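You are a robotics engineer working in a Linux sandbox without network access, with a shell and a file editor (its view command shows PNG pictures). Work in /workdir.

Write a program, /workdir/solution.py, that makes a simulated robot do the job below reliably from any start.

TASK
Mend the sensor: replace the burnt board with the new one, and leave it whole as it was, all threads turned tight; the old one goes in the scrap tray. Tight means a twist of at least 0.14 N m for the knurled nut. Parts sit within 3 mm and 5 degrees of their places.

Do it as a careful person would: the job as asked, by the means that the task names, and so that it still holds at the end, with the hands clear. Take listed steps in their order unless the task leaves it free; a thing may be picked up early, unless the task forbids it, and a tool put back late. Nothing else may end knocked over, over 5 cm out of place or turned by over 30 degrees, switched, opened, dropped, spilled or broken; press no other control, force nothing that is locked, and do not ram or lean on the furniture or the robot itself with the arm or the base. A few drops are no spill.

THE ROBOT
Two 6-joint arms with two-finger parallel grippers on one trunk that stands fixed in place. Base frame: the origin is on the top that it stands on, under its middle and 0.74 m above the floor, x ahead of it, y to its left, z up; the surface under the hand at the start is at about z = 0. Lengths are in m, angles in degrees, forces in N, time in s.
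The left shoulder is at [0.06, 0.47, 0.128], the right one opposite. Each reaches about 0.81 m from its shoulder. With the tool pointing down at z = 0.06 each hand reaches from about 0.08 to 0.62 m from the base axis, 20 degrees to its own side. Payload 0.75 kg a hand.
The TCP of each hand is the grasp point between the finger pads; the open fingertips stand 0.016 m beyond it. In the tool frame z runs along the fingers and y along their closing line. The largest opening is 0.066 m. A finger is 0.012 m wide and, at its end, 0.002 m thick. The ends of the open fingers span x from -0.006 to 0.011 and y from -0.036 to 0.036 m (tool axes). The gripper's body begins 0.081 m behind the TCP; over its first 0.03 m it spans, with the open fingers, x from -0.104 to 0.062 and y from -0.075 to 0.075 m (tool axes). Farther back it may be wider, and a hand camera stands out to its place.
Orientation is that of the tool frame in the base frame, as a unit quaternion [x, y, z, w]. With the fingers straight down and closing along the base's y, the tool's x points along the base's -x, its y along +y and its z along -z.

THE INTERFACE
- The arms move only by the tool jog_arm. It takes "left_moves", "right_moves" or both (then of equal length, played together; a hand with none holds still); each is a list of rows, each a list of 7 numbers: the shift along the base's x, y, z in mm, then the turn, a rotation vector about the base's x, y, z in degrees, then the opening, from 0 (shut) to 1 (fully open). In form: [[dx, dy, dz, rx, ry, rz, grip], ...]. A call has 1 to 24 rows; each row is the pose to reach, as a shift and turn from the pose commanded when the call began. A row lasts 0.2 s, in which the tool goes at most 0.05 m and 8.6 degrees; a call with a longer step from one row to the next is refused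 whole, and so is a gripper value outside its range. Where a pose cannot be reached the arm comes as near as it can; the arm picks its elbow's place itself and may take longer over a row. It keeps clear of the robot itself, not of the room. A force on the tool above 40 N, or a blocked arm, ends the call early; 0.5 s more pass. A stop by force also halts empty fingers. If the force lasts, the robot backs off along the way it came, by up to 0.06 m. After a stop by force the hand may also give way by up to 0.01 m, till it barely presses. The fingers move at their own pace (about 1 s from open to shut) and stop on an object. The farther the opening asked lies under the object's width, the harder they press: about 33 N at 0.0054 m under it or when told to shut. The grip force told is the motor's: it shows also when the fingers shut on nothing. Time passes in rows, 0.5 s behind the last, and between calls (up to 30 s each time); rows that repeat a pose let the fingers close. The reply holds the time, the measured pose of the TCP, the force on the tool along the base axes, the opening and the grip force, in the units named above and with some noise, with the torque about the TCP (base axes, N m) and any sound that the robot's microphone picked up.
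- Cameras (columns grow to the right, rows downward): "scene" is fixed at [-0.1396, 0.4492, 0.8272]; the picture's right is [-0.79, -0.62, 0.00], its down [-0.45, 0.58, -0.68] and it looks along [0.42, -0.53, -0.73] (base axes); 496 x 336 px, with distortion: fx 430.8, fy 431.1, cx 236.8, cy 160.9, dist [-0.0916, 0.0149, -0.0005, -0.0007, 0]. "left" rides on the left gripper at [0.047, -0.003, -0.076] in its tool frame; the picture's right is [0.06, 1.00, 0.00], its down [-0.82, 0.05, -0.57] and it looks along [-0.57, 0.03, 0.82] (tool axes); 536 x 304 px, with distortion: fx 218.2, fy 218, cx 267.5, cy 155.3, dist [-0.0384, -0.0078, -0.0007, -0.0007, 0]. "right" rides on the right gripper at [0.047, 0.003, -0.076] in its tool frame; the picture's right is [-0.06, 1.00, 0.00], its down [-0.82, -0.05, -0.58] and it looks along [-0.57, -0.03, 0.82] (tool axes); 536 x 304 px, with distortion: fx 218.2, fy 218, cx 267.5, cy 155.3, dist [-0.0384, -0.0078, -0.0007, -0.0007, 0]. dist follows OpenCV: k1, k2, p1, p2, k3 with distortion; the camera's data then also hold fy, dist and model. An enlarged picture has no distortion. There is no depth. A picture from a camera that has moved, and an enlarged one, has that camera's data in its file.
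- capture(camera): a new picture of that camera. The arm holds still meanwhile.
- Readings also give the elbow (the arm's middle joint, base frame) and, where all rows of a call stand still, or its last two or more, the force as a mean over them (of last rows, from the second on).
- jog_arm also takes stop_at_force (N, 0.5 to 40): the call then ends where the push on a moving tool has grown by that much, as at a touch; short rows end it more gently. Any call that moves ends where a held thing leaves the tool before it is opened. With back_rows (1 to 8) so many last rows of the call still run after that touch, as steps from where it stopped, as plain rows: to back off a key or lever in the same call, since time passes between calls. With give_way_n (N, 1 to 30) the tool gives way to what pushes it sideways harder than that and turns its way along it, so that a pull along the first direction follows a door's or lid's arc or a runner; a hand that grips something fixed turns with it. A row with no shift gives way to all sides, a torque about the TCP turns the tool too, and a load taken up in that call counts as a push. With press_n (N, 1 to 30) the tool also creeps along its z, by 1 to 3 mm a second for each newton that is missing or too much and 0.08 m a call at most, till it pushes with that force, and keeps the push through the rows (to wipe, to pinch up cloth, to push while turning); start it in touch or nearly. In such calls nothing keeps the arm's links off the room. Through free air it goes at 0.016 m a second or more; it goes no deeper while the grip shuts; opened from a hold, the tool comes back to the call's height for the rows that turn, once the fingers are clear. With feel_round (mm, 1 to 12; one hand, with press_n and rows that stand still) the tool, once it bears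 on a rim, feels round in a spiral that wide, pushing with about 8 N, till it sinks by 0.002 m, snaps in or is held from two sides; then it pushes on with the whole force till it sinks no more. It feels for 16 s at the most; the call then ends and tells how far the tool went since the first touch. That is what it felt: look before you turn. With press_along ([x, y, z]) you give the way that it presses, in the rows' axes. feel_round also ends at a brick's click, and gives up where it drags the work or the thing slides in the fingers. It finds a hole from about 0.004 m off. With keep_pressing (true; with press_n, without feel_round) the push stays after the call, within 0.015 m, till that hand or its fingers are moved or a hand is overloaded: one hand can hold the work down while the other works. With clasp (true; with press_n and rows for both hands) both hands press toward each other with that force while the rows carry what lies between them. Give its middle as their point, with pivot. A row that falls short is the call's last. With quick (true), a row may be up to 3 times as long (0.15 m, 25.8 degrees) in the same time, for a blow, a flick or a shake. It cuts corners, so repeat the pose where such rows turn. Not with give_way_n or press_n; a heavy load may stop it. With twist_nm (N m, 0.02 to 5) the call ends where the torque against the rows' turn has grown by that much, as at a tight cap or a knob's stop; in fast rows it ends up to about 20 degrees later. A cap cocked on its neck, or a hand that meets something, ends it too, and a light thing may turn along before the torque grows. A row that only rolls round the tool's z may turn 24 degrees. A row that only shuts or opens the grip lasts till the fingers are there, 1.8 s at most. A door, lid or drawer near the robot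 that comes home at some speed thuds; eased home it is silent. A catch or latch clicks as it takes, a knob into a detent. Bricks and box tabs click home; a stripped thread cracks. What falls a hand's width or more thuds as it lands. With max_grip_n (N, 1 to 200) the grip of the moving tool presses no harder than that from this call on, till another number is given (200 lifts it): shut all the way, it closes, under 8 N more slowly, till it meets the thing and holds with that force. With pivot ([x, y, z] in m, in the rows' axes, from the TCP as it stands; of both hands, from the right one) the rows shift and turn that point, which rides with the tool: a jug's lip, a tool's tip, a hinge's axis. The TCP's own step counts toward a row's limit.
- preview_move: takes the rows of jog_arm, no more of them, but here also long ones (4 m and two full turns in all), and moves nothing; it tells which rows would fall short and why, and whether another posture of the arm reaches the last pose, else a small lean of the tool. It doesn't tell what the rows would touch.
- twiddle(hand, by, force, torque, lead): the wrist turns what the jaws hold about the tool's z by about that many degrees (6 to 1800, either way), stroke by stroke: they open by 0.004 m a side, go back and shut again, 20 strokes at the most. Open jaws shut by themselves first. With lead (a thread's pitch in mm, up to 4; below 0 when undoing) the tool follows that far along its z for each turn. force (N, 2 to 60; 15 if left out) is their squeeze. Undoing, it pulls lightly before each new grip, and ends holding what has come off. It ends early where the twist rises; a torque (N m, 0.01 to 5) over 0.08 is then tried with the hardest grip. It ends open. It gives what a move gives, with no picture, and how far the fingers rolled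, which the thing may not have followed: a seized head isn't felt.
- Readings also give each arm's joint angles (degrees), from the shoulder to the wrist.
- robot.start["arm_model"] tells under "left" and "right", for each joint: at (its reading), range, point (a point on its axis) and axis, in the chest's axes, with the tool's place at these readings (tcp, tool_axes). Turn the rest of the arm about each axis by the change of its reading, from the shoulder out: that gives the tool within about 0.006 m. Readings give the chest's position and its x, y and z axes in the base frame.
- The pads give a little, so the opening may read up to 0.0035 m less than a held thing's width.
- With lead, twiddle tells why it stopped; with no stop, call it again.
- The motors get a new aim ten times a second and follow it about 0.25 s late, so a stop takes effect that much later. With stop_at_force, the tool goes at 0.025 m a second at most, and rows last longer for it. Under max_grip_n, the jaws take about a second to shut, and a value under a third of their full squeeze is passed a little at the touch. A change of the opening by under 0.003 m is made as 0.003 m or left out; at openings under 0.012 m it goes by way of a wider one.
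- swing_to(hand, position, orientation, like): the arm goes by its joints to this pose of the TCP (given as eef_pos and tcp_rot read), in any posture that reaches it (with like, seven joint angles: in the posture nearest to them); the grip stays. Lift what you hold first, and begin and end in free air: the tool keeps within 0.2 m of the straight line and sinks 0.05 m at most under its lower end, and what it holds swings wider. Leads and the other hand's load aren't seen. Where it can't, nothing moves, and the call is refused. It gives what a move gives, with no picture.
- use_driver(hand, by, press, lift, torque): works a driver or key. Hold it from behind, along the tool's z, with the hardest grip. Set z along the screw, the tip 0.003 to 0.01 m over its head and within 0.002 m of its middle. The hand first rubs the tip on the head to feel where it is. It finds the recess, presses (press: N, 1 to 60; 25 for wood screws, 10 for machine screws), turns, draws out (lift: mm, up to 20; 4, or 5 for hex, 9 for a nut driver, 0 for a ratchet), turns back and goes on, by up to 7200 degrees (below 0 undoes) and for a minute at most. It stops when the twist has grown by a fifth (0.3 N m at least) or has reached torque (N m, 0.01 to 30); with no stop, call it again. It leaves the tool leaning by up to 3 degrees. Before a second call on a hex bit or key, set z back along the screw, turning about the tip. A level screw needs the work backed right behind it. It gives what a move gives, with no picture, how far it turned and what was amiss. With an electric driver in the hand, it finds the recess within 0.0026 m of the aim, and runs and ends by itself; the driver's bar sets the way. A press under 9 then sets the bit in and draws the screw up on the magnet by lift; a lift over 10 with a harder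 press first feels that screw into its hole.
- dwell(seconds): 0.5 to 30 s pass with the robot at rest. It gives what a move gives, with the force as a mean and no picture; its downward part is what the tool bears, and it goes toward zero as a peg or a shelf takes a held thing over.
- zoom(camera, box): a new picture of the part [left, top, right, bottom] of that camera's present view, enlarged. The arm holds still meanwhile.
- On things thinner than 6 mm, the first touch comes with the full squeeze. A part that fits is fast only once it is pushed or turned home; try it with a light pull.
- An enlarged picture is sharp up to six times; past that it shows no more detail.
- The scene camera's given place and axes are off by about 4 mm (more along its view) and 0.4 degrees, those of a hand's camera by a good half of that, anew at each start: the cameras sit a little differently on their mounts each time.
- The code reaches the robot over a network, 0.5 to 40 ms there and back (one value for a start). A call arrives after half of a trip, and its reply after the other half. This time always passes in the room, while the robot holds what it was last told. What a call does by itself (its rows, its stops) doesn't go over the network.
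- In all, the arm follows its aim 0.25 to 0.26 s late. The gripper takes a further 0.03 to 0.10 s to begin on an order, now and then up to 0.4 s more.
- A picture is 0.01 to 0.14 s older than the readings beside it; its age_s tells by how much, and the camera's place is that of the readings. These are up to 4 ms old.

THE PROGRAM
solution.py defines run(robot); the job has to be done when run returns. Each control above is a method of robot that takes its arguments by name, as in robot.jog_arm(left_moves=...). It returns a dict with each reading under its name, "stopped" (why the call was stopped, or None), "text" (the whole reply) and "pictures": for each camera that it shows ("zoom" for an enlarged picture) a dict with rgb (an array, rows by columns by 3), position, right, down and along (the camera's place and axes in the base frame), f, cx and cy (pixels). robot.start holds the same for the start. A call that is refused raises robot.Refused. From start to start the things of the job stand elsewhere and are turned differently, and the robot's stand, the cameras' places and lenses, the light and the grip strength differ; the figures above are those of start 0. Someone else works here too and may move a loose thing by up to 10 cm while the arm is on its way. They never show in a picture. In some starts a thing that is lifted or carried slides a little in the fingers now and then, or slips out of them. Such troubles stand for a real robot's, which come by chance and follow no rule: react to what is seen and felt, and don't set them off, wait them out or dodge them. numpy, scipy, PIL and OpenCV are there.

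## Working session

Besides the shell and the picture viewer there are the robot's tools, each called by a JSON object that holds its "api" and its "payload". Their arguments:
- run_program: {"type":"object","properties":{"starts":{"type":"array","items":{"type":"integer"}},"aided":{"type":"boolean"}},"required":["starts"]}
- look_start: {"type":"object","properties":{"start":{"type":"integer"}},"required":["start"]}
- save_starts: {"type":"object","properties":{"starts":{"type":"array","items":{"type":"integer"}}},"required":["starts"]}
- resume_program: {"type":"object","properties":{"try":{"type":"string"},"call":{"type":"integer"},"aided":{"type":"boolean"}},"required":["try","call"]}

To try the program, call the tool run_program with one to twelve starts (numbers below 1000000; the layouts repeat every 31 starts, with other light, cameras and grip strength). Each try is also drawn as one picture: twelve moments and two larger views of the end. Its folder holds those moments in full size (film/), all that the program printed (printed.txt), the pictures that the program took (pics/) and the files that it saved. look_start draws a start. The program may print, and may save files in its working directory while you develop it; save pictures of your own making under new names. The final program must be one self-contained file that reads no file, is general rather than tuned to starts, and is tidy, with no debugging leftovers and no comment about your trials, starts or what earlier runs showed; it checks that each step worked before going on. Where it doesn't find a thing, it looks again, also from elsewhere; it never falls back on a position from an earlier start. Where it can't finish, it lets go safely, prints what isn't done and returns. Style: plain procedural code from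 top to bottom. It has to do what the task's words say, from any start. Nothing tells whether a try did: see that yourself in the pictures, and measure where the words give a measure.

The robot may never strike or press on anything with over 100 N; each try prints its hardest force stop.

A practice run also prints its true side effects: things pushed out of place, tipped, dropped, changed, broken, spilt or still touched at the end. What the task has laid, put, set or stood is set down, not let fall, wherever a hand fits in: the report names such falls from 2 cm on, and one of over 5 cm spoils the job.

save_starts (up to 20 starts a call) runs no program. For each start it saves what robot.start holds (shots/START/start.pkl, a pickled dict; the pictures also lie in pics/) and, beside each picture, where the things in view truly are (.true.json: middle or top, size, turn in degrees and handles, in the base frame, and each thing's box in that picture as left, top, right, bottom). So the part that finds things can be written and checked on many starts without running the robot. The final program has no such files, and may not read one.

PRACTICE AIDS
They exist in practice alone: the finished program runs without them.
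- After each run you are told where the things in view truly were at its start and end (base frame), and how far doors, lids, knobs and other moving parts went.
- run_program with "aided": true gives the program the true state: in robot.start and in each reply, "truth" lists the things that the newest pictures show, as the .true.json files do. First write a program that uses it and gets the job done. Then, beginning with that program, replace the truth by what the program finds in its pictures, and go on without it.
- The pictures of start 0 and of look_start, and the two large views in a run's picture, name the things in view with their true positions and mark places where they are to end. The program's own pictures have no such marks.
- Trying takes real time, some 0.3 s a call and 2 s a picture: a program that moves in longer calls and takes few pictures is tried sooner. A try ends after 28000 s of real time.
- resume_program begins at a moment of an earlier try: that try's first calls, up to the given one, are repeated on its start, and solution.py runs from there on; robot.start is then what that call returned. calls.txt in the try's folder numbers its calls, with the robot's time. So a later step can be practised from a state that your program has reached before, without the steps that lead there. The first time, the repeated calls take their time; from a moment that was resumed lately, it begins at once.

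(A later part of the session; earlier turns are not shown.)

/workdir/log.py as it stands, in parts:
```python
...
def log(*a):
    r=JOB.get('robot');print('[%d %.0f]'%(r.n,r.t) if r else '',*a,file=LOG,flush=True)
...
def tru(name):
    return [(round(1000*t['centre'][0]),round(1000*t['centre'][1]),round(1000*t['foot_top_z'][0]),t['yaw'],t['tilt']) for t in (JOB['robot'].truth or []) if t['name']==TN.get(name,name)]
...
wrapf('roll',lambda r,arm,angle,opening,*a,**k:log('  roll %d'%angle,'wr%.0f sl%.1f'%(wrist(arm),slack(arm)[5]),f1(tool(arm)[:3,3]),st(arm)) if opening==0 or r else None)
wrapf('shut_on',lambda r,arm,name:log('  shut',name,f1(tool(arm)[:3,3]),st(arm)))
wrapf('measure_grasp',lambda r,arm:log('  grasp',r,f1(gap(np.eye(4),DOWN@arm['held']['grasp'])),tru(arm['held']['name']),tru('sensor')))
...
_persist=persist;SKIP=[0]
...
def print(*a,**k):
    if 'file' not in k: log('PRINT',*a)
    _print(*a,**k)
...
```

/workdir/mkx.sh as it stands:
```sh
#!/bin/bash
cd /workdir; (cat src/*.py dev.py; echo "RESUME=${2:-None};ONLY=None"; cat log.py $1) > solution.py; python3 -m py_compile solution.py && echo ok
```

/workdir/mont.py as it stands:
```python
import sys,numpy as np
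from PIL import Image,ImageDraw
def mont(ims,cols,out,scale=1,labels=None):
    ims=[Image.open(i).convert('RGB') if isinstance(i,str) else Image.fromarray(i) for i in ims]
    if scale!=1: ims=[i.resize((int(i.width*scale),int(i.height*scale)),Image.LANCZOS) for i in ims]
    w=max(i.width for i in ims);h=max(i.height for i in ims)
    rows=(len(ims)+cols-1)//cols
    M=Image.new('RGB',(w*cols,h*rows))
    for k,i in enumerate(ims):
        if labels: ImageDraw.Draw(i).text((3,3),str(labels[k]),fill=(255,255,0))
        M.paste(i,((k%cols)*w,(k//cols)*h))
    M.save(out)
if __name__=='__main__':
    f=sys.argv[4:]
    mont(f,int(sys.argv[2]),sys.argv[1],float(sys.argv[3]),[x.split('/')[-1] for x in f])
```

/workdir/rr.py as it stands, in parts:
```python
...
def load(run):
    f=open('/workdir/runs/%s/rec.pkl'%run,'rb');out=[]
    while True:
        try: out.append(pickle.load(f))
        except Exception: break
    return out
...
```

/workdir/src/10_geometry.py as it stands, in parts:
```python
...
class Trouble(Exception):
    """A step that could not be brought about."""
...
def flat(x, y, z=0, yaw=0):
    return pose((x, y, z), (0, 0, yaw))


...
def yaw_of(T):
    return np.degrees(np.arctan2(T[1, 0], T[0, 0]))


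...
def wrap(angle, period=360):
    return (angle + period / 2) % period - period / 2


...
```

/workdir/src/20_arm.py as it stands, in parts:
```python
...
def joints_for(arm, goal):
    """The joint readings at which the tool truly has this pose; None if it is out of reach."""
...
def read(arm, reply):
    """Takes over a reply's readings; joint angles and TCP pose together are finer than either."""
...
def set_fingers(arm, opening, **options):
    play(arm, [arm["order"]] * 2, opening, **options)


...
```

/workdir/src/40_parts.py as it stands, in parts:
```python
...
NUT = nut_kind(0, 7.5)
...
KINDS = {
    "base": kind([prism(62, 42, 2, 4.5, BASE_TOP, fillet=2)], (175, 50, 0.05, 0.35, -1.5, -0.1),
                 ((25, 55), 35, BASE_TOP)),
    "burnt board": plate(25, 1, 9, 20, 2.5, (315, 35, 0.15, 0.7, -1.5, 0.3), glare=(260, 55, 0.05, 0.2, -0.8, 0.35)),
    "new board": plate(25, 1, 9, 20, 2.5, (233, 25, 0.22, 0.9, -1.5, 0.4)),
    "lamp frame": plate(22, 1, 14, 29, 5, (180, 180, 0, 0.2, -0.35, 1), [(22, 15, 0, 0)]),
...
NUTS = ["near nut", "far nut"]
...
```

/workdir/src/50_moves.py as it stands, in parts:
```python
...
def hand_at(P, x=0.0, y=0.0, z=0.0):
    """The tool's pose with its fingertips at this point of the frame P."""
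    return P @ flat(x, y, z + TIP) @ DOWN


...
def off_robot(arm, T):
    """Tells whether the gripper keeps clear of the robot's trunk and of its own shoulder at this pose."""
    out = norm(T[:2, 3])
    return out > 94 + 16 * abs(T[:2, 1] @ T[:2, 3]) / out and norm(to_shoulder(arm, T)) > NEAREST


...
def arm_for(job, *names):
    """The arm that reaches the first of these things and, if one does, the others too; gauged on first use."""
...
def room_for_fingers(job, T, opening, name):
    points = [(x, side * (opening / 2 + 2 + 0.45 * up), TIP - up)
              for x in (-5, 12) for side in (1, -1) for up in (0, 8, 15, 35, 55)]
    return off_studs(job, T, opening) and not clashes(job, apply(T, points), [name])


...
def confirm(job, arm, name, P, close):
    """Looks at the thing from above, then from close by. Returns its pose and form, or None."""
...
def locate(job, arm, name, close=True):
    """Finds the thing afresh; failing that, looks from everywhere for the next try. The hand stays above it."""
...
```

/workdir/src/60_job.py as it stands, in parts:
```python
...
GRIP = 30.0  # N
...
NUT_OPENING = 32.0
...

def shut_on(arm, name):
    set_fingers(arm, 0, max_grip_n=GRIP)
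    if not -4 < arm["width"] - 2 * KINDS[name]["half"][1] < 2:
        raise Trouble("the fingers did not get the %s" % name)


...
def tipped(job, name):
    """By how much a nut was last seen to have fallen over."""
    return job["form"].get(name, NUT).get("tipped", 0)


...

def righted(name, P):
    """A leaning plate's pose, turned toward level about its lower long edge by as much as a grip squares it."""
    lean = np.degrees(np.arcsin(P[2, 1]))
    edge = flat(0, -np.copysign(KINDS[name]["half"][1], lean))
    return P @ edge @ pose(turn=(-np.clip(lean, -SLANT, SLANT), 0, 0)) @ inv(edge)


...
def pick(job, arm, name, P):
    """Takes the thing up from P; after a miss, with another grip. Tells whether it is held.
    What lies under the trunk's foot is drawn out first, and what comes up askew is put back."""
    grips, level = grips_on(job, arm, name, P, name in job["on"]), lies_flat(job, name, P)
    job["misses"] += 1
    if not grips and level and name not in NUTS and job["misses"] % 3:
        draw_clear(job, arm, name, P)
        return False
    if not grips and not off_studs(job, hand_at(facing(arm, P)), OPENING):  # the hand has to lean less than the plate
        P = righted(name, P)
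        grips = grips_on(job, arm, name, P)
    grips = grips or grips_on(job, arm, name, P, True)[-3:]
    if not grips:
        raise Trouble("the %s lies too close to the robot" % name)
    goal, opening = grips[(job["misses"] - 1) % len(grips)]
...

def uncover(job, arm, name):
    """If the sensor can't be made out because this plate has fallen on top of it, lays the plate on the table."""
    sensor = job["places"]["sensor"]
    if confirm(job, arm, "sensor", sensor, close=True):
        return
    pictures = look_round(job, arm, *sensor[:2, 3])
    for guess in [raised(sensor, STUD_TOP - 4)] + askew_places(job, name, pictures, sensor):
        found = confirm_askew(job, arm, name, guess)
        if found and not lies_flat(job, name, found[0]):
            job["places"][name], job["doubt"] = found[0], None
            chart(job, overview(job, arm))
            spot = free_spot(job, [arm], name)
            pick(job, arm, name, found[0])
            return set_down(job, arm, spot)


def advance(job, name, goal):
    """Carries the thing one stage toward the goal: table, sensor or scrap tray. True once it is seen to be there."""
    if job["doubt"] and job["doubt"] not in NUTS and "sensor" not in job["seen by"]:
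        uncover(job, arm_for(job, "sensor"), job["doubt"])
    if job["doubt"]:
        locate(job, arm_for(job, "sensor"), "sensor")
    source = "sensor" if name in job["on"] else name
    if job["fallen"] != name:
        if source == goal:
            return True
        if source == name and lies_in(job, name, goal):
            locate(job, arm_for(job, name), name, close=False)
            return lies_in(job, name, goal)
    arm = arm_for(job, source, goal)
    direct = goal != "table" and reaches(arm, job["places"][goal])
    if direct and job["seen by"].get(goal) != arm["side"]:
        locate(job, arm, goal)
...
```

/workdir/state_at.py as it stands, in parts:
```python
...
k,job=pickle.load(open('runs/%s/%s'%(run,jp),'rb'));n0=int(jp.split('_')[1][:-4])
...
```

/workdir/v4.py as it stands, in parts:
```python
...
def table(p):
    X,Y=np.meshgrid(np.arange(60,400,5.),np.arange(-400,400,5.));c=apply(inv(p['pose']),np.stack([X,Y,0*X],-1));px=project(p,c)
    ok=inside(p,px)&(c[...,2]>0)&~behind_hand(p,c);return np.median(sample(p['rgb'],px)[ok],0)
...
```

```bash
cd /workdir; for s in 3124 3106 3115 3107 3114 3127 3129; do echo == $s; grep -h -E "TEST|DROPPED|PUT|DONE|uncovered" runs/058_start$s/log.txt | grep -v "uncovered .* [a-z ]*carrier gel\|uncovered bezel bezel" | cut -c1-150 | head -22; done; echo; echo 3104; grep -n -A45 -m1 "slipped" runs/058_start3104/log.txt | cut -c1-190
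```

```text
== 3124
[250 338] TEST drop bezel (9, -8) -10
[272 358] DROPPED [(246, 56, 0, -113.0, 171)] [(158, 79, 0, -117.0, 0)]
[341 423] DONE [(350, 113, 0, -51.0, 180)] [(158, 79, 0, -117.0, 0)]
[341 423] TEST near bezel 152 59.89884445233202 6.144820550364502
[364 445] PUT [(142, 335, 0, -49.0, 180)]
[389 475] DONE [(145, 335, 0, -49.0, 180)] [(158, 79, 0, -117.0, 0)]
[389 475] TEST drop gel carrier (np.float64(-0.0), np.float64(-4.0)) 0
[407 494] DROPPED [(268, 20, 0, -122.0, 0)] [(158, 79, 0, -117.0, 0)]
[473 550] DONE [(339, 113, 0, -67.0, 0)] [(158, 79, 0, -117.0, 0)]
[473 550] TEST drop window (-12, 7) 8
[492 569] DROPPED [(84, 88, 0, -114.0, 180)] [(158, 79, 0, -117.0, 0)]
[497 572]  uncovered window window [(84, 88, 0, -114.0, 180)]
[549 631] DONE [(160, 221, 0, 140.0, 180)] [(158, 79, 0, -117.0, 0)]
[549 631] TEST drop lamp frame (np.float64(-0.6), np.float64(4.8)) 0
[567 651] DROPPED [(158, 79, 29, -117.0, 0)] [(158, 79, 0, -117.0, 0)]
[572 654]  uncovered lamp frame lamp frame [(158, 79, 29, -117.0, 0)]
[607 694] DONE [(158, 79, 29, -117.0, 0)] [(158, 79, 0, -117.0, 0)]
== 3106
[283 353] TEST drop bezel (np.float64(1.0), np.float64(3.5)) 0
[305 373] DROPPED [(216, -119, 0, -148.0, 180)] [(160, -39, 0, -145.0, 0)]
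[357 445] DONE [(86, -190, 0, -97.0, 180)] [(160, -39, 0, -145.0, 0)]
[357 445] TEST near bezel 152 59.37912340792962 -1.639210490434257
[378 466] PUT [(138, -334, 0, -121.0, 180)]
[411 498] DONE [(87, -190, 0, -97.0, 180)] [(160, -39, 0, -145.0, 0)]
[411 498] TEST drop gel carrier (-2, 6) -12
[428 514] DROPPED [(226, -142, 0, -137.0, 19)] [(160, -39, 0, -145.0, 0)]
[469 554] DONE [(299, -19, 0, -88.0, 0)] [(160, -39, 0, -145.0, 0)]
[469 554] TEST drop window (np.float64(-0.9), np.float64(-3.3)) 0
[495 578] DROPPED [(121, 10, 0, -145.0, 154)] [(160, -39, 0, -145.0, 0)]
[500 581]  uncovered window window [(121, 10, 0, -145.0, 154)]
[563 691]  uncovered window window [(121, 10, 0, -145.0, 154)]
[608 742] DONE [(198, -238, 0, -107.0, 180)] [(160, -39, 0, -145.0, 0)]
[608 742] TEST drop lamp frame (-4, 0) -8
[628 762] DROPPED [(164, -37, 82, -153.0, 0)] [(160, -40, 0, -145.0, 0)]
[670 826]  uncovered lamp frame None [(327, -370, 0, -160.0, 0)]
[672 827] DONE [(327, -370, 0, -160.0, 0)] [(160, -40, 0, -145.0, 0)]
== 3115
[285 370] TEST drop bezel (-6, -1) 4
[302 387] DROPPED [(298, 28, 82, -55.0, 0)] [(294, 33, 0, -59.0, 0)]
[358 453] DONE [(158, 116, 0, -74.0, 0)] [(294, 33, 0, -59.0, 0)]
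[358 453] TEST near bezel 152 74.5325185751595 1.207243240039217
[377 473] PUT [(99, 319, 0, -73.0, 0)]
[410 506] DONE [(158, 117, 0, -74.0, 0)] [(294, 33, 0, -59.0, 0)]
[410 506] TEST drop gel carrier (np.float64(2.4), np.float64(-1.1)) 0
[431 526] DROPPED [(295, 34, 51, -59.0, 0)] [(294, 33, 0, -59.0, 0)]
[464 554] DONE [(300, 198, 0, -48.0, 0)] [(294, 33, 0, -59.0, 0)]
[464 554] TEST drop window (4, -3) 18
[485 575] DROPPED [(350, 80, 0, -60.0, 0)] [(294, 33, 0, -59.0, 0)]
[490 579]  uncovered window window [(350, 80, 0, -60.0, 0)]
[561 656] DONE [(408, 258, 0, -76.0, 0)] [(294, 33, 0, -59.0, 0)]
[561 656] TEST drop lamp frame (np.float64(2.8), np.float64(-3.2)) 0
[578 674] DROPPED [(351, 84, 0, -69.0, 180)] [(294, 33, 0, -59.0, 0)]
[583 677]  uncovered lamp frame lamp frame [(351, 84, 0, -69.0, 180)]
[616 707] DONE [(167, 225, 0, -20.0, 180)] [(294, 33, 0, -59.0, 0)]
== 3107
[261 338] TEST drop bezel (-4, -5) -8
[289 362] DROPPED [(414, 1, 0, -93.0, 180)] [(328, 23, 0, -93.0, 0)]
== 3114
[270 346] TEST drop bezel (9, -8) -13
[290 366] DROPPED [(79, -42, 0, -103.0, 32)] [(135, -45, 0, -103.0, 0)]
== 3127
[304 382] TEST drop bezel (np.float64(-3.1), np.float64(-2.1)) 0
[320 398] DROPPED [(169, 30, 0, -111.0, 25)] [(223, -7, 0, -111.0, 0)]
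[400 473]  uncovered None None []
[427 503] DONE [(343, 70, 0, -55.0, 0)] [(223, -7, 0, -112.0, 0)]
[427 503] TEST near bezel 152 50.69706489292031 -5.995191148521709
[453 530] PUT [(160, 345, 0, -55.0, 0)]
[482 562] DONE [(341, 71, 0, -55.0, 0)] [(223, -7, 0, -112.0, 0)]
[482 562] TEST drop gel carrier (2, -6) -14
[500 582] DROPPED [(241, -15, 51, -112.0, 55)] [(223, -7, 0, -112.0, 0)]
== 3129
[280 354] TEST drop bezel (np.float64(3.0), np.float64(0.2)) 0
[301 373] DROPPED [(221, 41, 82, -93.0, 0)] [(221, 38, 0, -93.0, 0)]
[343 430]  uncovered bezel None [(225, 189, 0, -60.0, 0)]
[345 431] DONE [(225, 189, 0, -60.0, 0)] [(221, 38, 0, -93.0, 0)]
[345 431] TEST near bezel 174.62931704113768 70.02547100706735 -36.861388496592525
[367 453] PUT [(122, 303, 0, -106.0, 0)]
[398 485] DONE [(225, 190, 0, -60.0, 0)] [(221, 38, 0, -93.0, 0)]
[398 485] TEST drop gel carrier (5, -9) -4
[418 504] DROPPED [(290, 40, 0, -96.0, 180)] [(221, 38, 0, -93.0, 0)]

3104
96:[155 202] PRINT Trying again: the near nut slipped from the fingers
97-[160 208]    rec 0.78 n721 (0.2 -0.2 -0.1 0.0 -0.3 0.1) tilt 0.3
98-[160 208]    rec 0.73 n747 (0.3 -0.2 -0.0 0.0 -0.3 0.2) tilt 0.3
99-[162 210]    rec 0.79 n711 (0.3 -0.3 -0.1 -0.0 -0.1 -0.1) tilt 0.1
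100-[162 210]    rec 0.73 n747 (0.3 -0.3 -0.1 -0.0 -0.1 -0.1) tilt 0.1
101-[166 212]    rec 0.81 n348 (0.1 0.3 0.7 0.1 0.3 0.0) tilt 0.3
102-[166 212]    rec 0.15 n95 (-0.0 0.0 -0.9 0.0 -0.0 0.0) tilt 0.3
103-[166 212]    rec 0.12 n94 (-1.3 0.0 -0.8 -0.0 -0.0 -0.0) tilt 0.3
104-[166 212]  watch near nut False 0.0 (151.7 16.4 0.2 47.3) [(157, 20, 0, -133.0, 0)] [16, 67]
105-[166 212]  located right sensor (151.7 16.4 0.2 47.3) [(157, 20, 0, -133.0, 0)] {'far nut': 67.0} 6
106-[169 215]    rec 0.50 n120 (-0.8 26.3 1.8) yaw 144 tipped 90
107-[171 216]    rec 0.63 n105 (0.7 0.7 0.5) yaw -38 tipped 90
108-[171 216]  located right near nut (206.8 9.4 2.3 -38.0) [(183, -8, 16, 168.0, 90), (132, -8, 67, -133.0, 0)]  6
109-[172 216]  spot near nut (240.0 -70.0 -134.2)
110-[172 216]   down (205.2 10.7 21.3) open 29
111-[175 222]   settle True (-1.1 -0.5 0.5 -0.4 0.2 0.2)
112-[176 224]   go z5 (-0.2 -0.5 15.7 0.8 -0.2 0.1) F(-1.6 -5.3 26.8) Tz0.14 w30.5 
113-[176 224] PRINT Trying again: the fingers met something on their way down
114-[181 232]    rec 0.79 n722 (-0.2 -0.0 -0.0 0.1 -0.3 0.0) tilt 0.3
115-[181 232]    rec 0.74 n748 (-0.2 -0.0 0.1 0.1 -0.3 0.0) tilt 0.4
116-[183 234]    rec 0.78 n714 (0.3 -0.2 0.2 -0.0 -0.2 -0.0) tilt 0.2
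117-[183 234]    rec 0.73 n749 (0.3 -0.2 0.3 -0.0 -0.2 -0.0) tilt 0.2
118-[186 236]    rec 0.78 n346 (-0.1 0.5 0.5 0.1 0.3 -0.0) tilt 0.3
119-[186 236]    rec 0.17 n94 (-0.0 0.0 -1.8 0.0 -0.0 0.0) tilt 0.3
120-[186 236]    rec 0.15 n94 (-1.5 0.0 -0.9 -0.0 -0.0 0.0) tilt 0.3
121-[186 236]  watch near nut False 0.0 (151.6 16.3 0.5 47.3) [(157, 20, 0, -133.0, 0)] [16, 67]
122-[186 236]  located right sensor (151.6 16.3 0.5 47.3) [(157, 20, 0, -133.0, 0)] {'far nut': 67.0} 6
123-[189 238]    rec 0.65 n119 (3.6 3.8 1.4) yaw 144 tipped 90
124-[189 238]  askew near nut None [(180, -12, 16, 166.0, 90), (132, -8, 67, -133.0, 0)]
125-[191 241]    cand [('0.36', '(500.7 232.1)'), ('0.35', '(494.3 226.2)')]
126-[205 256]    cand [('0.65', '(469.4 75.0)'), ('0.62', '(454.2 8.9)')]
127-[205 256]    cand [('0.54', '(456.2 9.5)')]
128-[205 256]    cand [('0.52', '(459.4 16.0)'), ('0.38', '(472.4 77.9)'), ('0.37', '(493.3 220.9)'), ('0.37', '(498.9 225.7)')]
129-[205 256]    cand [('0.52', '(454.2 19.1)'), ('0.32', '(469.7 87.0)'), ('0.32', '(7.6 2.1)')]
130-[205 256]    cand [('0.34', '(315.3 416.8)'), ('0.33', '(2.4 -0.2)'), ('0.32', '(-0.4 0.5)')]
131-[205 256]    cand [('0.61', '(85.9 -23.4)'), ('0.30', '(1.3 -13.3)')]
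132-[207 262]    rec 0.53 n135 (-10.6 9.2 9.6) yaw -173 tipped 90
133-[207 262]  askew near nut None [(180, -12, 16, 166.0, 90), (132, -8, 67, -133.0, 0)]
134-[207 262]    cand [('0.67', '(126.7 -16.8)'), ('0.43', '(174.2 -15.4)'), ('0.40', '(202.8 11.1)'), ('0.39', '(199.3 1.4)'), ('0.37', '(194.4 -9.3)')]
135-[207 262]    cand [('0.60', '(106.2 -23.3)'), ('0.33', '(174.4 -18.0)'), ('0.31', '(177.0 -14.3)')]
136-[207 262]    cand [('0.45', '(173.1 -22.1)'), ('0.39', '(172.4 -20.1)'), ('0.36', '(171.5 -17.2)'), ('0.36', '(171.6 -18.3)'), ('0.31', '(200.9 19.5)')]
137-[207 262]    cand [('0.47', '(175.2 -14.9)'), ('0.39', '(175.0 -15.8)')]
138-[207 262]    cand [('0.55', '(174.8 -13.9)'), ('0.43', '(179.1 -16.7)'), ('0.36', '(212.3 4.9)')]
139-[207 262]    cand [('0.78', '(129.5 -12.8)'), ('0.47', '(173.2 -13.8)'), ('0.43', '(177.8 -19.0)'), ('0.36', '(157.0 -41.6)'), ('0.34', '(184.6 -18.8)')]
140-[207 262]    cand [('0.71', '(127.4 -11.3)'), ('0.68', '(97.2 -19.4)'), ('0.38', '(173.2 -15.0)'), ('0.32', '(178.9 -11.6)')]
141-[209 269]    rec 0.86 n94 (-3.8 1.5 -9.3) yaw -0 tipped 0
```

```bash
cd /workdir && echo 3129; grep -n -B12 -A22 -m1 "fingers met" runs/058_start3129/log.txt | cut -c1-170; echo 3127;  grep -n -A75 "TEST drop gel" runs/058_start3127/log.txt | grep -v "  rec" | cut -c1-170 | tail -n 45; python3 mont.py m.png 3 0.7 runs/058_start3104/film/11*.png runs/058_start3127/film/11*.png runs/058_start3129/film/11*.png runs/058_start3114/film/11*.png runs/058_start3107/film/11*.png runs/058_start3104/film/09*.png
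```

```text
3129
285-[432 512]    cand [('0.77', '(286.8 41.1)'), ('0.38', '(290.8 25.5)'), ('0.36', '(292.8 48.4)')]
286-[434 515]    rec 0.92 n255 (0.9 0.9 11.5 0.3 -0.5 0.7) tilt 0.6
287-[434 515]    rec 0.92 n255 (0.9 0.9 11.5 0.3 -0.5 0.7) tilt 0.6
288-[434 515]    rec 0.92 n255 (0.9 0.7 -0.9 -23.9 -0.3 0.8) tilt 1.2
289-[434 515]    rec 0.92 n255 (0.9 1.0 -0.1 24.6 -0.7 0.6) tilt 0.7
290-[436 516]    rec 0.92 n230 (-0.1 0.2 0.4 -0.0 -0.0 0.0) tilt 0.5
291-[436 516]  askew gel carrier (285.9 42.0 11.9 0.0 0.0) [(290, 40, 0, -96.0, 180)]
292-[436 516]  located left gel carrier (285.9 42.0 11.9 83.1) [(290, 40, 0, -96.0, 180)]  3
293-[437 516]  spot gel carrier (120.0 170.0 101.3)
294-[437 516]   down (285.6 40.0 30.4) open 53
295-[439 518]   settle True (0.3 0.8 2.5 -0.1 0.2 0.2)
296-[440 520]   go z14 (-0.2 0.9 6.8 -0.4 0.0 -0.2) F(1.3 0.5 17.0) Tz-0.11 w53.5 
297:[440 520] PRINT Trying again: the fingers met something on their way down
298-[445 526]    rec 0.81 n584 (-0.0 -0.5 0.3 -0.1 0.6 0.1) tilt 0.6
299-[445 526]    rec 0.62 n550 (-0.8 0.4 -3.4 0.7 2.9 0.4) tilt 3.0
300-[447 527]    rec 0.79 n580 (-1.0 0.3 0.0 -0.1 0.3 -0.0) tilt 0.3
301-[447 527]    rec 0.68 n548 (-1.0 0.2 0.3 -0.0 0.4 0.1) tilt 0.4
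302-[447 527]  uncovered gel carrier gel carrier [(290, 40, 0, -96.0, 180)]
303-[449 528]    rec 0.78 n582 (0.1 -0.2 0.3 -0.1 0.5 0.1) tilt 0.5
304-[449 528]    rec 0.68 n547 (-0.4 0.8 -2.5 2.2 1.6 0.4) tilt 2.7
305-[451 530]    rec 0.80 n580 (-1.0 0.3 -0.0 -0.0 0.4 -0.0) tilt 0.4
306-[451 530]    rec 0.67 n548 (-1.2 0.1 1.0 0.0 1.8 0.2) tilt 1.8
307-[452 530]    rec 0.81 n580 (-0.4 0.1 0.5 0.0 0.4 -0.0) tilt 0.4
308-[452 530]    rec 0.69 n548 (-0.6 -0.1 1.5 0.0 1.8 0.2) tilt 1.8
309-[452 530]  located left sensor (215.8 39.6 0.2 86.5) [(221, 38, 0, -93.0, 0)] {} 3
310-[455 532]    rec 0.91 n256 (0.5 -0.1 0.2 0.4 -0.5 0.1) tilt 0.7
311-[455 532]    rec 0.91 n256 (0.5 -0.1 12.0 0.4 -0.5 0.1) tilt 0.7
312-[455 532]    rec 0.91 n255 (0.5 0.1 0.1 -23.8 -0.5 0.2) tilt 1.3
313-[455 532]    rec 0.91 n255 (0.5 -0.2 0.0 24.6 -0.6 -0.0) tilt 0.7
314-[457 533]    rec 0.91 n256 (-0.3 0.3 -0.4 0.5 0.1 -0.1) tilt 0.5
315-[457 533]  askew gel carrier (285.8 42.1 11.7 0.0 0.0) [(290, 40, 0, -96.0, 180)]
316-[457 533]  located left gel carrier (285.8 42.1 11.7 83.1) [(290, 40, 0, -96.0, 180)]  3
317-[458 533]  spot gel carrier (120.0 160.0 86.0)
318-[458 533]   down (288.2 62.0 30.2) open 55
319-[460 535]   settle True (0.3 0.3 2.2 -0.2 -0.2 -0.3)
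3127
346:[482 562] TEST drop gel carrier (2, -6) -14
349-[486 566]  located left sensor (221.2 -6.5 -1.0 67.9) [(223, -7, 0, -112.0, 0)] {} 4
350-[486 566]   down (220.4 -8.3 68.5) open 66
351-[487 567]   settle True (0.6 1.2 2.9 0.2 -0.2 -0.3)
352-[488 569]   go z52 (0.4 -0.2 1.7 0.1 -0.1 -0.3) F(0.3 -1.5 3.3) Tz-0.02 w66.0 
353-[489 570]   settle True (0.4 0.4 -0.1 0.2 -0.0 -0.3)
354-[491 572]   shut gel carrier (221.4 -7.7 68.2) F(2.5 -4.5 0.2) Tz0.02 w43.0 
355-[492 575]   go z90 (0.4 0.4 -4.9 0.6 0.3 -0.1) F(0.7 -0.5 -5.2) Tz0.01 w43.0 
357-[494 576]   grasp True (0.6 -0.0 -16.7 0.2 -0.1 0.4) [(230, -7, 95, -126.0, 1)] [(223, -7, 0, -112.0, 0)]
358-[497 579]   settle True (-0.3 -0.1 0.3 0.2 0.2 0.0)
359-[500 582] DROPPED [(241, -15, 51, -112.0, 55)] [(223, -7, 0, -112.0, 0)]
360-[500 582] PRINT Trying again: test drop
367-[519 612]  askew gel carrier None [(241, -15, 51, -112.0, 55)]
368-[519 612]  uncovered gel carrier gel carrier [(241, -15, 51, -112.0, 55)]
371-[537 631]    cand [('0.31', '(456.3 -46.3)')]
372-[557 666]    cand [('0.37', '(229.8 10.3)')]
373-[557 666] PRINT Trying again: the sensor is not where it was
378-[562 680]  uncovered gel carrier gel carrier [(241, -15, 51, -112.0, 55)]
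385-[567 682]  located right sensor (230.5 -12.0 -2.0 67.9) [(223, -7, 0, -112.0, 0)] {} 3
390-[569 684]  askew gel carrier None [(241, -15, 51, -112.0, 55)]
391-[585 701]    cand [('0.34', '(261.5 9.6)')]
392-[585 701]    cand [('0.34', '(247.4 -15.0)')]
393-[587 717]   go z159 (-5.2 -11.0 -8.0 0.5 0.2 0.0) F(4.2 10.3 0.9) Tz-0.01 w66.0 
398-[588 717]  askew gel carrier None [(241, -15, 51, -112.0, 55)]
399-[591 729]   go z255 (4.3 -4.7 -0.9 0.2 -0.1 0.4) F(-2.1 3.2 -4.1) Tz0.04 w65.9 
400-[609 748]    cand [('0.39', '(250.5 35.3)'), ('0.32', '(252.6 43.9)')]
401-[609 748]    cand [('0.39', '(243.5 45.0)'), ('0.32', '(245.2 58.9)')]
402-[609 748]    cand [('0.33', '(223.1 24.2)'), ('0.33', '(233.8 53.8)')]
403-[609 748] PRINT Trying again: the gel carrier is not where it was
408-[614 758]  uncovered gel carrier gel carrier [(241, -15, 51, -112.0, 55)]
415-[619 760]  located right sensor (230.6 -10.4 4.4 68.1) [(223, -7, 0, -112.0, 0)] {} 3
420-[621 762]  askew gel carrier None [(241, -15, 51, -112.0, 55)]
421-[637 779]    cand [('0.33', '(262.1 9.1)')]
```

View /workdir/m.png

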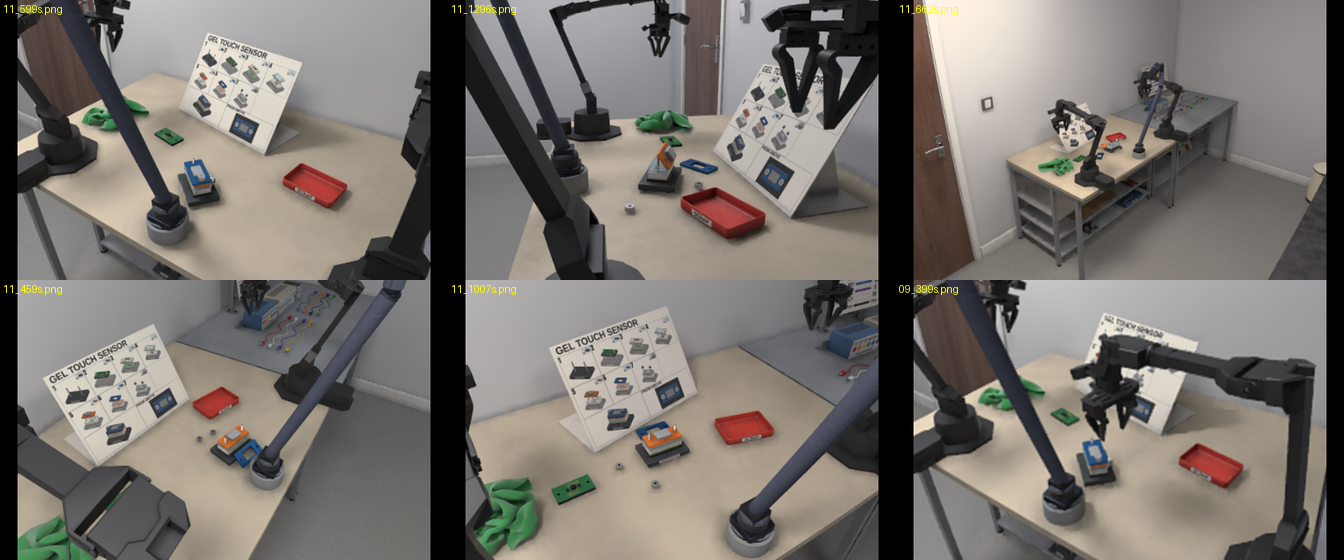

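```bash
cd /workdir && sed -n '141,330p' runs/058_start3104/log.txt | grep -v -E "cand|watch|   rec .*tilt" | cut -c1-200 | head -60; grep -n -E "force|blocked" runs/058_start3127/log.txt | cut -c1-220 | head; grep -n -B14 -m1 "slipped" runs/058_start3104/log.txt | cut -c1-170; ls runs/058_start3104/*.pkl
```

```text
[209 269]    rec 0.86 n94 (-3.8 1.5 -9.3) yaw -0 tipped 0
[209 269]  askew near nut None [(180, -12, 16, 166.0, 90), (132, -8, 67, -133.0, 0)]
[211 271]    rec 0.46 n102 (11.7 2.6 6.5) yaw -156 tipped 90
[211 271]  askew near nut None [(180, -12, 16, 166.0, 90), (132, -8, 67, -133.0, 0)]
[213 273]    rec 0.74 n134 (-0.6 -0.8 2.2) yaw 75 tipped 90
[215 274]    rec 0.67 n101 (0.2 1.6 -3.6) yaw -101 tipped 90
[215 274]  askew near nut (174.5 -13.1 16.1 0.0 0.0) [(180, -12, 16, 166.0, 90), (132, -8, 67, -133.0, 0)]
[215 274]  located right near nut (174.5 -13.1 16.1 -101.1) [(180, -12, 16, 166.0, 90), (132, -8, 67, -133.0, 0)]  6
[216 274]  spot near nut (240.0 -70.0 -134.2)
[216 274]   down (174.8 -11.1 35.1) open 31
[217 277]   go z41 (0.2 -0.4 26.7 1.0 -0.1 1.0) F(-0.6 0.0 3.0) Tz0.02 w30.8 stopped in row 3 (right hand): the force on the tool passed its limit at 49 N (the reading
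[217 277] PRINT Trying again: the right arm was stopped on its way
[227 286]  located right sensor (151.5 16.5 0.1 47.3) [(157, 20, 0, -133.0, 0)] {'far nut': 67.0} 6
[230 288]    rec 0.73 n98 (0.4 1.1 -2.4) yaw -104 tipped 90
[232 290]    rec 0.69 n101 (-0.1 -0.1 -1.1) yaw -103 tipped 90
[232 290]  askew near nut None [(180, -12, 16, 166.0, 90), (132, -8, 67, -133.0, 0)]
[251 318]    rec 0.87 n95 (-4.5 1.1 -9.7) yaw 180 tipped 0
[251 318]  askew near nut None [(180, -12, 16, 166.0, 90), (132, -8, 67, -133.0, 0)]
[252 320]   go z140 (-0.8 -0.0 11.4 2.0 -0.3 -0.3) F(1.0 9.2 1.0) Tz-0.01 w65.8 
[253 320]    rec 0.43 n102 (14.8 4.4 5.3) yaw -156 tipped 90
[253 320]  askew near nut None [(180, -12, 16, 166.0, 90), (132, -8, 67, -133.0, 0)]
[255 322]    rec 0.75 n132 (-0.8 -0.9 2.8) yaw 76 tipped 90
[257 324]    rec 0.69 n101 (0.6 1.8 -3.6) yaw -102 tipped 90
[257 324]  askew near nut (174.6 -13.4 16.6 0.0 0.0) [(180, -12, 16, 166.0, 90), (132, -8, 67, -133.0, 0)]
[257 324]  located right near nut (174.6 -13.4 16.6 -101.8) [(180, -12, 16, 166.0, 90), (132, -8, 67, -133.0, 0)]  6
[258 324]  spot near nut (240.0 -70.0 -134.2)
[258 324]   down (175.0 -11.4 35.6) open 31
[259 327]   go z42 (-0.4 -1.2 26.2 1.3 -0.3 1.4) F(0.9 3.1 3.5) Tz0.00 w30.8 stopped in row 3 (right hand): the force on the tool passed its limit at 50 N (the reading
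[259 327] PRINT Trying again: the right arm was stopped on its way
[269 335]  located right sensor (151.6 16.4 0.2 47.2) [(157, 20, 0, -133.0, 0)] {'far nut': 67.0} 6
[272 338]    rec 0.72 n99 (0.4 0.7 -1.4) yaw -106 tipped 90
[274 340]    rec 0.68 n120 (-0.1 0.6 -1.2) yaw 76 tipped 90
[274 340]  askew near nut (174.9 -12.1 14.0 0.0 0.0) [(180, -12, 16, 166.0, 90), (132, -8, 67, -133.0, 0)]
[274 340]  located right near nut (174.9 -12.1 14.0 76.3) [(180, -12, 16, 166.0, 90), (132, -8, 67, -133.0, 0)]  6
[275 340]  spot near nut (240.0 -70.0 -134.2)
[275 340]   down (175.4 -10.2 33.0) open 29
[276 342]   go z39 (0.6 -0.6 28.8 1.4 -0.2 1.6) F(0.6 0.2 4.3) Tz0.07 w28.8 stopped in row 3 (right hand): the force on the tool passed its limit at 54 N (the reading
[276 342] PRINT Trying again: the right arm was stopped on its way
[287 351]  located right sensor (151.4 16.6 0.3 47.3) [(157, 20, 0, -133.0, 0)] {'far nut': 67.0} 6
[290 353]    rec 0.74 n129 (-1.2 -2.7 5.2) yaw 77 tipped 90
[292 355]    rec 0.72 n101 (1.2 2.2 -3.8) yaw -104 tipped 90
[292 355]  askew near nut (175.0 -12.7 15.5 0.0 0.0) [(180, -12, 16, 166.0, 90), (132, -8, 67, -133.0, 0)]
[292 355]  located right near nut (175.0 -12.7 15.5 -104.5) [(180, -12, 16, 166.0, 90), (132, -8, 67, -133.0, 0)]  6
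[293 355]  spot near nut (240.0 -70.0 -134.2)
[293 355]   down (175.5 -10.7 34.5) open 31
[294 358]   go z40 (-1.2 -0.7 27.3 1.3 0.1 1.4) F(0.2 0.0 2.9) Tz0.04 w30.8 stopped in row 3 (right hand): the force on the tool passed its limit at 51 N (the reading
[294 358] PRINT Trying again: the right arm was stopped on its way
[304 366]  located right sensor (151.6 16.4 0.5 47.4) [(157, 20, 0, -133.0, 0)] {'far nut': 67.0} 6
[307 369]    rec 0.70 n124 (2.7 2.3 -8.3) yaw -15 tipped 90
[307 369]  askew near nut None [(180, -12, 16, 166.0, 90), (132, -8, 67, -133.0, 0)]
[324 393]   go z140 (0.8 20.4 2.9 -4.1 -0.6 -0.2) F(1.5 11.1 0.6) Tz0.04 w66.1 
[325 393]    rec 0.43 n152 (1.5 13.1 8.3) yaw 11 tipped 90
[325 393]  askew near nut None [(180, -12, 16, 166.0, 90), (132, -8, 67, -133.0, 0)]
[326 399]   go z160 (-0.8 -3.3 5.9 0.8 1.0 0.1) F(1.5 9.9 0.8) Tz0.00 w66.1 
[327 399]    rec 0.86 n93 (-2.7 0.9 -7.9) yaw 180 tipped 0
[327 399]  askew near nut None [(180, -12, 16, 166.0, 90), (132, -8, 67, -133.0, 0)]
[329 401]    rec 0.73 n98 (0.4 3.3 -4.8) yaw -106 tipped 90
[331 403]    rec 0.72 n101 (0.1 -0.3 -1.8) yaw -103 tipped 90
[331 403]  askew near nut None [(180, -12, 16, 166.0, 90), (132, -8, 67, -133.0, 0)]
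[333 405]    rec 0.46 n102 (14.7 4.5 7.7) yaw -156 tipped 90
82-[136 176]  pulled False
83-[141 183]    rec 0.84 n408 (3.6 0.9 0.7 0.1 0.8 -0.5) tilt 0.8
84-[141 183]    rec 0.83 n95 (-0.0 -0.0 -0.0 -0.0 0.0 -0.0) tilt 0.8
85-[141 183]  watch near nut True 73.0 (151.1 16.2 0.2 47.3) [(157, 20, 0, -133.0, 0)] [72, 67]
86-[146 187]   settle True (0.5 -0.5 -0.9 1.1 -0.2 -0.1)
87-[147 188]   shut near nut (177.2 43.8 93.3) F(1.7 10.7 -0.1) Tz0.00 w18.5 
88-[149 193]   roll 330 wr164 sl-0.5 (177.4 44.2 93.6) F(-1.6 -3.1 0.4) Tz-0.01 w17.6 
89-[151 194]    rec 0.85 n262 (-2.7 0.1 1.1 0.0 1.8 0.2) tilt 1.8
90-[151 194]   depth 27.1
91-[152 195]   go z88 (0.3 0.8 0.8 0.0 0.3 -0.2) F(0.2 -0.9 -3.0) Tz-0.03 w17.6 
92-[153 195]    rec 0.85 n262 (-3.0 0.4 0.1 0.3 1.7 0.2) tilt 1.7
93-[153 195]   depth 38.8
94-[154 197]   go z100 (1.1 1.3 -0.0 -0.0 0.1 -0.1) F(0.3 -0.4 -4.9) Tz0.00 w17.6 
95-[154 197]  pulled True
96:[155 202] PRINT Trying again: the near nut slipped from the fingers
runs/058_start3104/job0_0.pkl
runs/058_start3104/job1_51.pkl
runs/058_start3104/rec.pkl
```

```bash
cd /workdir && cp -r src old/src_058 && python3 - <<'E'
def sub(f,a,b,n=1):
    s=open(f).read(); assert s.count(a)==n,(f,a,s.count(a)); open(f,'w').write(s.replace(a,b))
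M,J='src/50_moves.py','src/60_job.py'
sub(M,'''              for x in (-5, 12) for side in (1, -1) for up in (0, 8, 15, 35, 55)]''',
      '''              for up in (0, 8, 15, 35, 55) for x in (-5 - 0.08 * up, 12 + 0.16 * up) for side in (1, -1)]''')
sub(J,'''def shut_on(arm, name):
    set_fingers(arm, 0, max_grip_n=GRIP)
    if not -4 < arm["width"] - 2 * KINDS[name]["half"][1] < 2:
''','''def shut_on(arm, name, under=4, over=2):
    set_fingers(arm, 0, max_grip_n=GRIP)
    if not -under < arm["width"] - 2 * KINDS[name]["half"][1] < over:
''')
sub(J,'''def righted(name, P):''','''def cramped_grips(job, arm, name, P):
    """Likewise from any side, for a nut that lies hard by something; one on its side squares itself in the fingers."""
    for up in (0, 4, 8):
        goals = [hand_at(flat(*P[:3, 3], yaw_of(job["places"]["sensor"]) + turn), 1, 0, NUT["depth"] + up)
                 for turn in range(0, 360, 30)]
        grips = [(goal, NUT_OPENING) for goal in goals if off_robot(arm, goal)
                 and room_for_fingers(job, goal, NUT_OPENING, name) and joints_for(arm, goal) is not None]
        if grips:
            return grips
    raise Trouble("there is no room for the fingers beside the %s" % name)


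def righted(name, P):''')
sub(J,'''    if not grips and level and name not in NUTS and job["misses"] % 3:
''','''    cramped = not grips and name in NUTS
    if cramped:
        grips = cramped_grips(job, arm, name, P)
    if not grips and level and job["misses"] % 3:
''')
sub(J,'''    shut_on(arm, name)
    turn = 0 if tipped(job, name) == 90 else yaw_of(goal) - yaw_of(P)
''','''    shut_on(arm, name, *((11, 5) if cramped and tipped(job, name) == 90 else ()))
    turn = wrap(yaw_of(goal) - yaw_of(P), 180 if tipped(job, name) == 90 else 360)
''')
E
sed -i "s/^wrapf('shut_on',lambda r,arm,name:/wrapf('shut_on',lambda r,arm,name,*a:/" log.py
awk 'length>120{print FILENAME": "$0}' src/*.py; cat state_at.py; python3 - <<'E'
import pickle
f=open('/workdir/runs/058_start3127/rec.pkl','rb');n=-1
try:
    while 1:
        name,kw,rep=pickle.load(f);n+=1
        if isinstance(rep,dict) and rep.get('stopped') and 'force' in str(rep['stopped']): print(n,rep['stopped'][:150],rep['left_eef_pos'],rep['right_eef_pos'])
except EOFError: pass
E
```

```text
# usage: state_at.py RUN JOBPICKLE CALL : replays the run's own program on its recording and pickles the job at CALL
import sys,os,pickle,rr,cv2,copy
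run,jp,N=sys.argv[1],sys.argv[2],int(sys.argv[3])
R=rr.load(run);src=open('runs/%s/solution.py'%run).read().split('import pickle,time')[0]
G={};exec(src,G)
k,job=pickle.load(open('runs/%s/%s'%(run,jp),'rb'));n0=int(jp.split('_')[1][:-4])
class Stop(BaseException): pass
class Fake:
    class Refused(Exception): pass
    n=n0
    def __getattr__(s,name):
        def call(**kw):
            s.n+=1;nm,kw0,rep=R[s.n];assert nm==name,(s.n,nm,name)
            if isinstance(rep,str): raise s.Refused(rep)
            rep=dict(rep,pictures={c:dict(p,rgb=cv2.imdecode(p['rgb'],1)) for c,p in rep['pictures'].items()});return rep
        return call
robot=Fake();job['robot']=robot
for a in job['arms']: a['robot']=robot
job['arm']=job['arms'][job['arm']]
adv=G['advance']
def advance(job,*a):
    if robot.n>=N: raise Stop
    return adv(job,*a)
try: G['persist'](job,advance,sys.argv[4],sys.argv[5])
except Stop:
    arms=[{a:v for a,v in arm.items() if a!='robot'} for arm in job['arms']]
    pickle.dump((k,dict(job,robot=None,arms=arms,arm=[a is job['arm'] for a in job['arms']].index(True))),open('runs/%s/at%d_%d.pkl'%(run,k,robot.n),'wb'));print('saved',k,robot.n)
413 stopped in row 1 (left hand): the force on the tool passed its limit at 42 N (the readings are from after the stop); the commanded pose is now the mea [0.1592, 0.026, 0.0311] [0.2993, -0.4764, 0.286]
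```

```bash
cd /workdir && python3 - <<'E'
def sub(f,a,b,n=1):
    s=open(f).read(); assert s.count(a)==n,(f,a,s.count(a)); open(f,'w').write(s.replace(a,b))
J='src/60_job.py'
sub(J,'''def uncover(job, arm, name):
    """If the sensor can't be made out because this plate has fallen on top of it, lays the plate on the table."""
    sensor = job["places"]["sensor"]
    if confirm(job, arm, "sensor", sensor, close=True):
''','''def uncover(job, arm):
    """If the sensor can't be made out because the plate in doubt has fallen on top of it, lays that on the table."""
    name, sensor = job["doubt"], job["places"]["sensor"]
    if name in (None, *NUTS) or "sensor" in job["seen by"] or confirm(job, arm, "sensor", sensor, close=True):
''')
sub(J,'''    if job["doubt"] and job["doubt"] not in NUTS and "sensor" not in job["seen by"]:
        uncover(job, arm_for(job, "sensor"), job["doubt"])
    if job["doubt"]:
        locate(job, arm_for(job, "sensor"), "sensor")
''','''    if job["doubt"]:
        arm = arm_for(job, "sensor")
        uncover(job, arm)
        locate(job, arm, "sensor")
''')
E
timeout 200 python3 state_at.py 058_start3104 job1_51.pkl 177 'near nut' table 2>&1 | tail -3
cat > tmp/e3.py <<'E'
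def mend(job):
    JOB.update(job)
    _persist(job,advance,'near nut','table')
    log('DONE',tru('near nut'),tru('sensor'))
E
ls runs/058_start3104/*.pkl
```

```text
Trying again: the near nut slipped from the fingers
Trying again: the fingers met something on their way down
saved 1 179
runs/058_start3104/at1_179.pkl
runs/058_start3104/job0_0.pkl
runs/058_start3104/job1_51.pkl
runs/058_start3104/rec.pkl
```

```bash
cd /workdir && ./mkx.sh tmp/e3.py "'058_start3104/at1_179.pkl'"
```

```text
ok
```

{"api": "resume_program", "payload": {"try": "058_start3104", "call": 179, "aided": true}}

```text
start 3104: the program ran to its end; ended at 435 s after 170 calls; force stops 0; side effects: none; picture: runs/059_start3104/film.png
truly, at the start (base frame, m): sensor base middle [0.154, 0.017, 0.041], turned -131.0 degrees; board middle [0.32, 0.257, 0.008], turned -103.0 degrees; lamp frame middle [0.154, 0.017, 0.036], turned -131.0 degrees; acrylic window middle [0.154, 0.017, 0.047], turned -131.0 degrees; gel carrier middle [0.154, 0.017, 0.06], turned -131.0 degrees; sensor bezel middle [0.154, 0.017, 0.063], turned -131.0 degrees; knurled nut middle [0.179, 0.046, 0.073], turned -131.0 degrees; knurled nut middle [0.129, -0.012, 0.073], turned -131.0 degrees; burnt board middle [0.154, 0.017, 0.028], turned -131.0 degrees; scrap top [0.333, -0.24, 0.004], turned -101.0 degrees; touch sensor leaflet middle [0.541, 0.124, 0.133], turned -104.0 degrees; scrap tray middle [0.333, -0.24, 0.013], turned -101.0 degrees; backdrop cloth middle [0.324, 0.508, 0.02], its own corners [[0.223, 0.583, 0.005], [0.269, 0.487, 0.001], [0.374, 0.417, 0.001], [0.364, 0.628, 0.001]], 28% lying open
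truly, at the end (base frame, m): sensor base middle [0.152, 0.021, 0.041], turned -137.0 degrees; board middle [0.32, 0.257, 0.008], turned -103.0 degrees; lamp frame middle [0.152, 0.021, 0.036], turned -137.0 degrees; acrylic window middle [0.152, 0.021, 0.047], turned -137.0 degrees; gel carrier middle [0.152, 0.022, 0.06], turned -137.0 degrees; sensor bezel middle [0.152, 0.022, 0.063], turned -137.0 degrees; knurled nut middle [0.195, -0.068, 0.007], turned 77.0 degrees; knurled nut middle [0.124, -0.005, 0.073], turned -137.0 degrees; burnt board middle [0.152, 0.021, 0.028], turned -137.0 degrees; scrap top [0.333, -0.24, 0.004], turned -101.0 degrees; backdrop cloth middle [0.324, 0.508, 0.02], its own corners [[0.223, 0.583, 0.005], [0.269, 0.487, 0.001], [0.374, 0.417, 0.001], [0.364, 0.628, 0.001]], 28% lying open; scrap tray middle [0.333, -0.24, 0.013], turned -101.0 degrees
Trying again: the near nut is not where it was set down
The sensor is mended, both nuts are tight and the burnt board is in the scrap tray.
```

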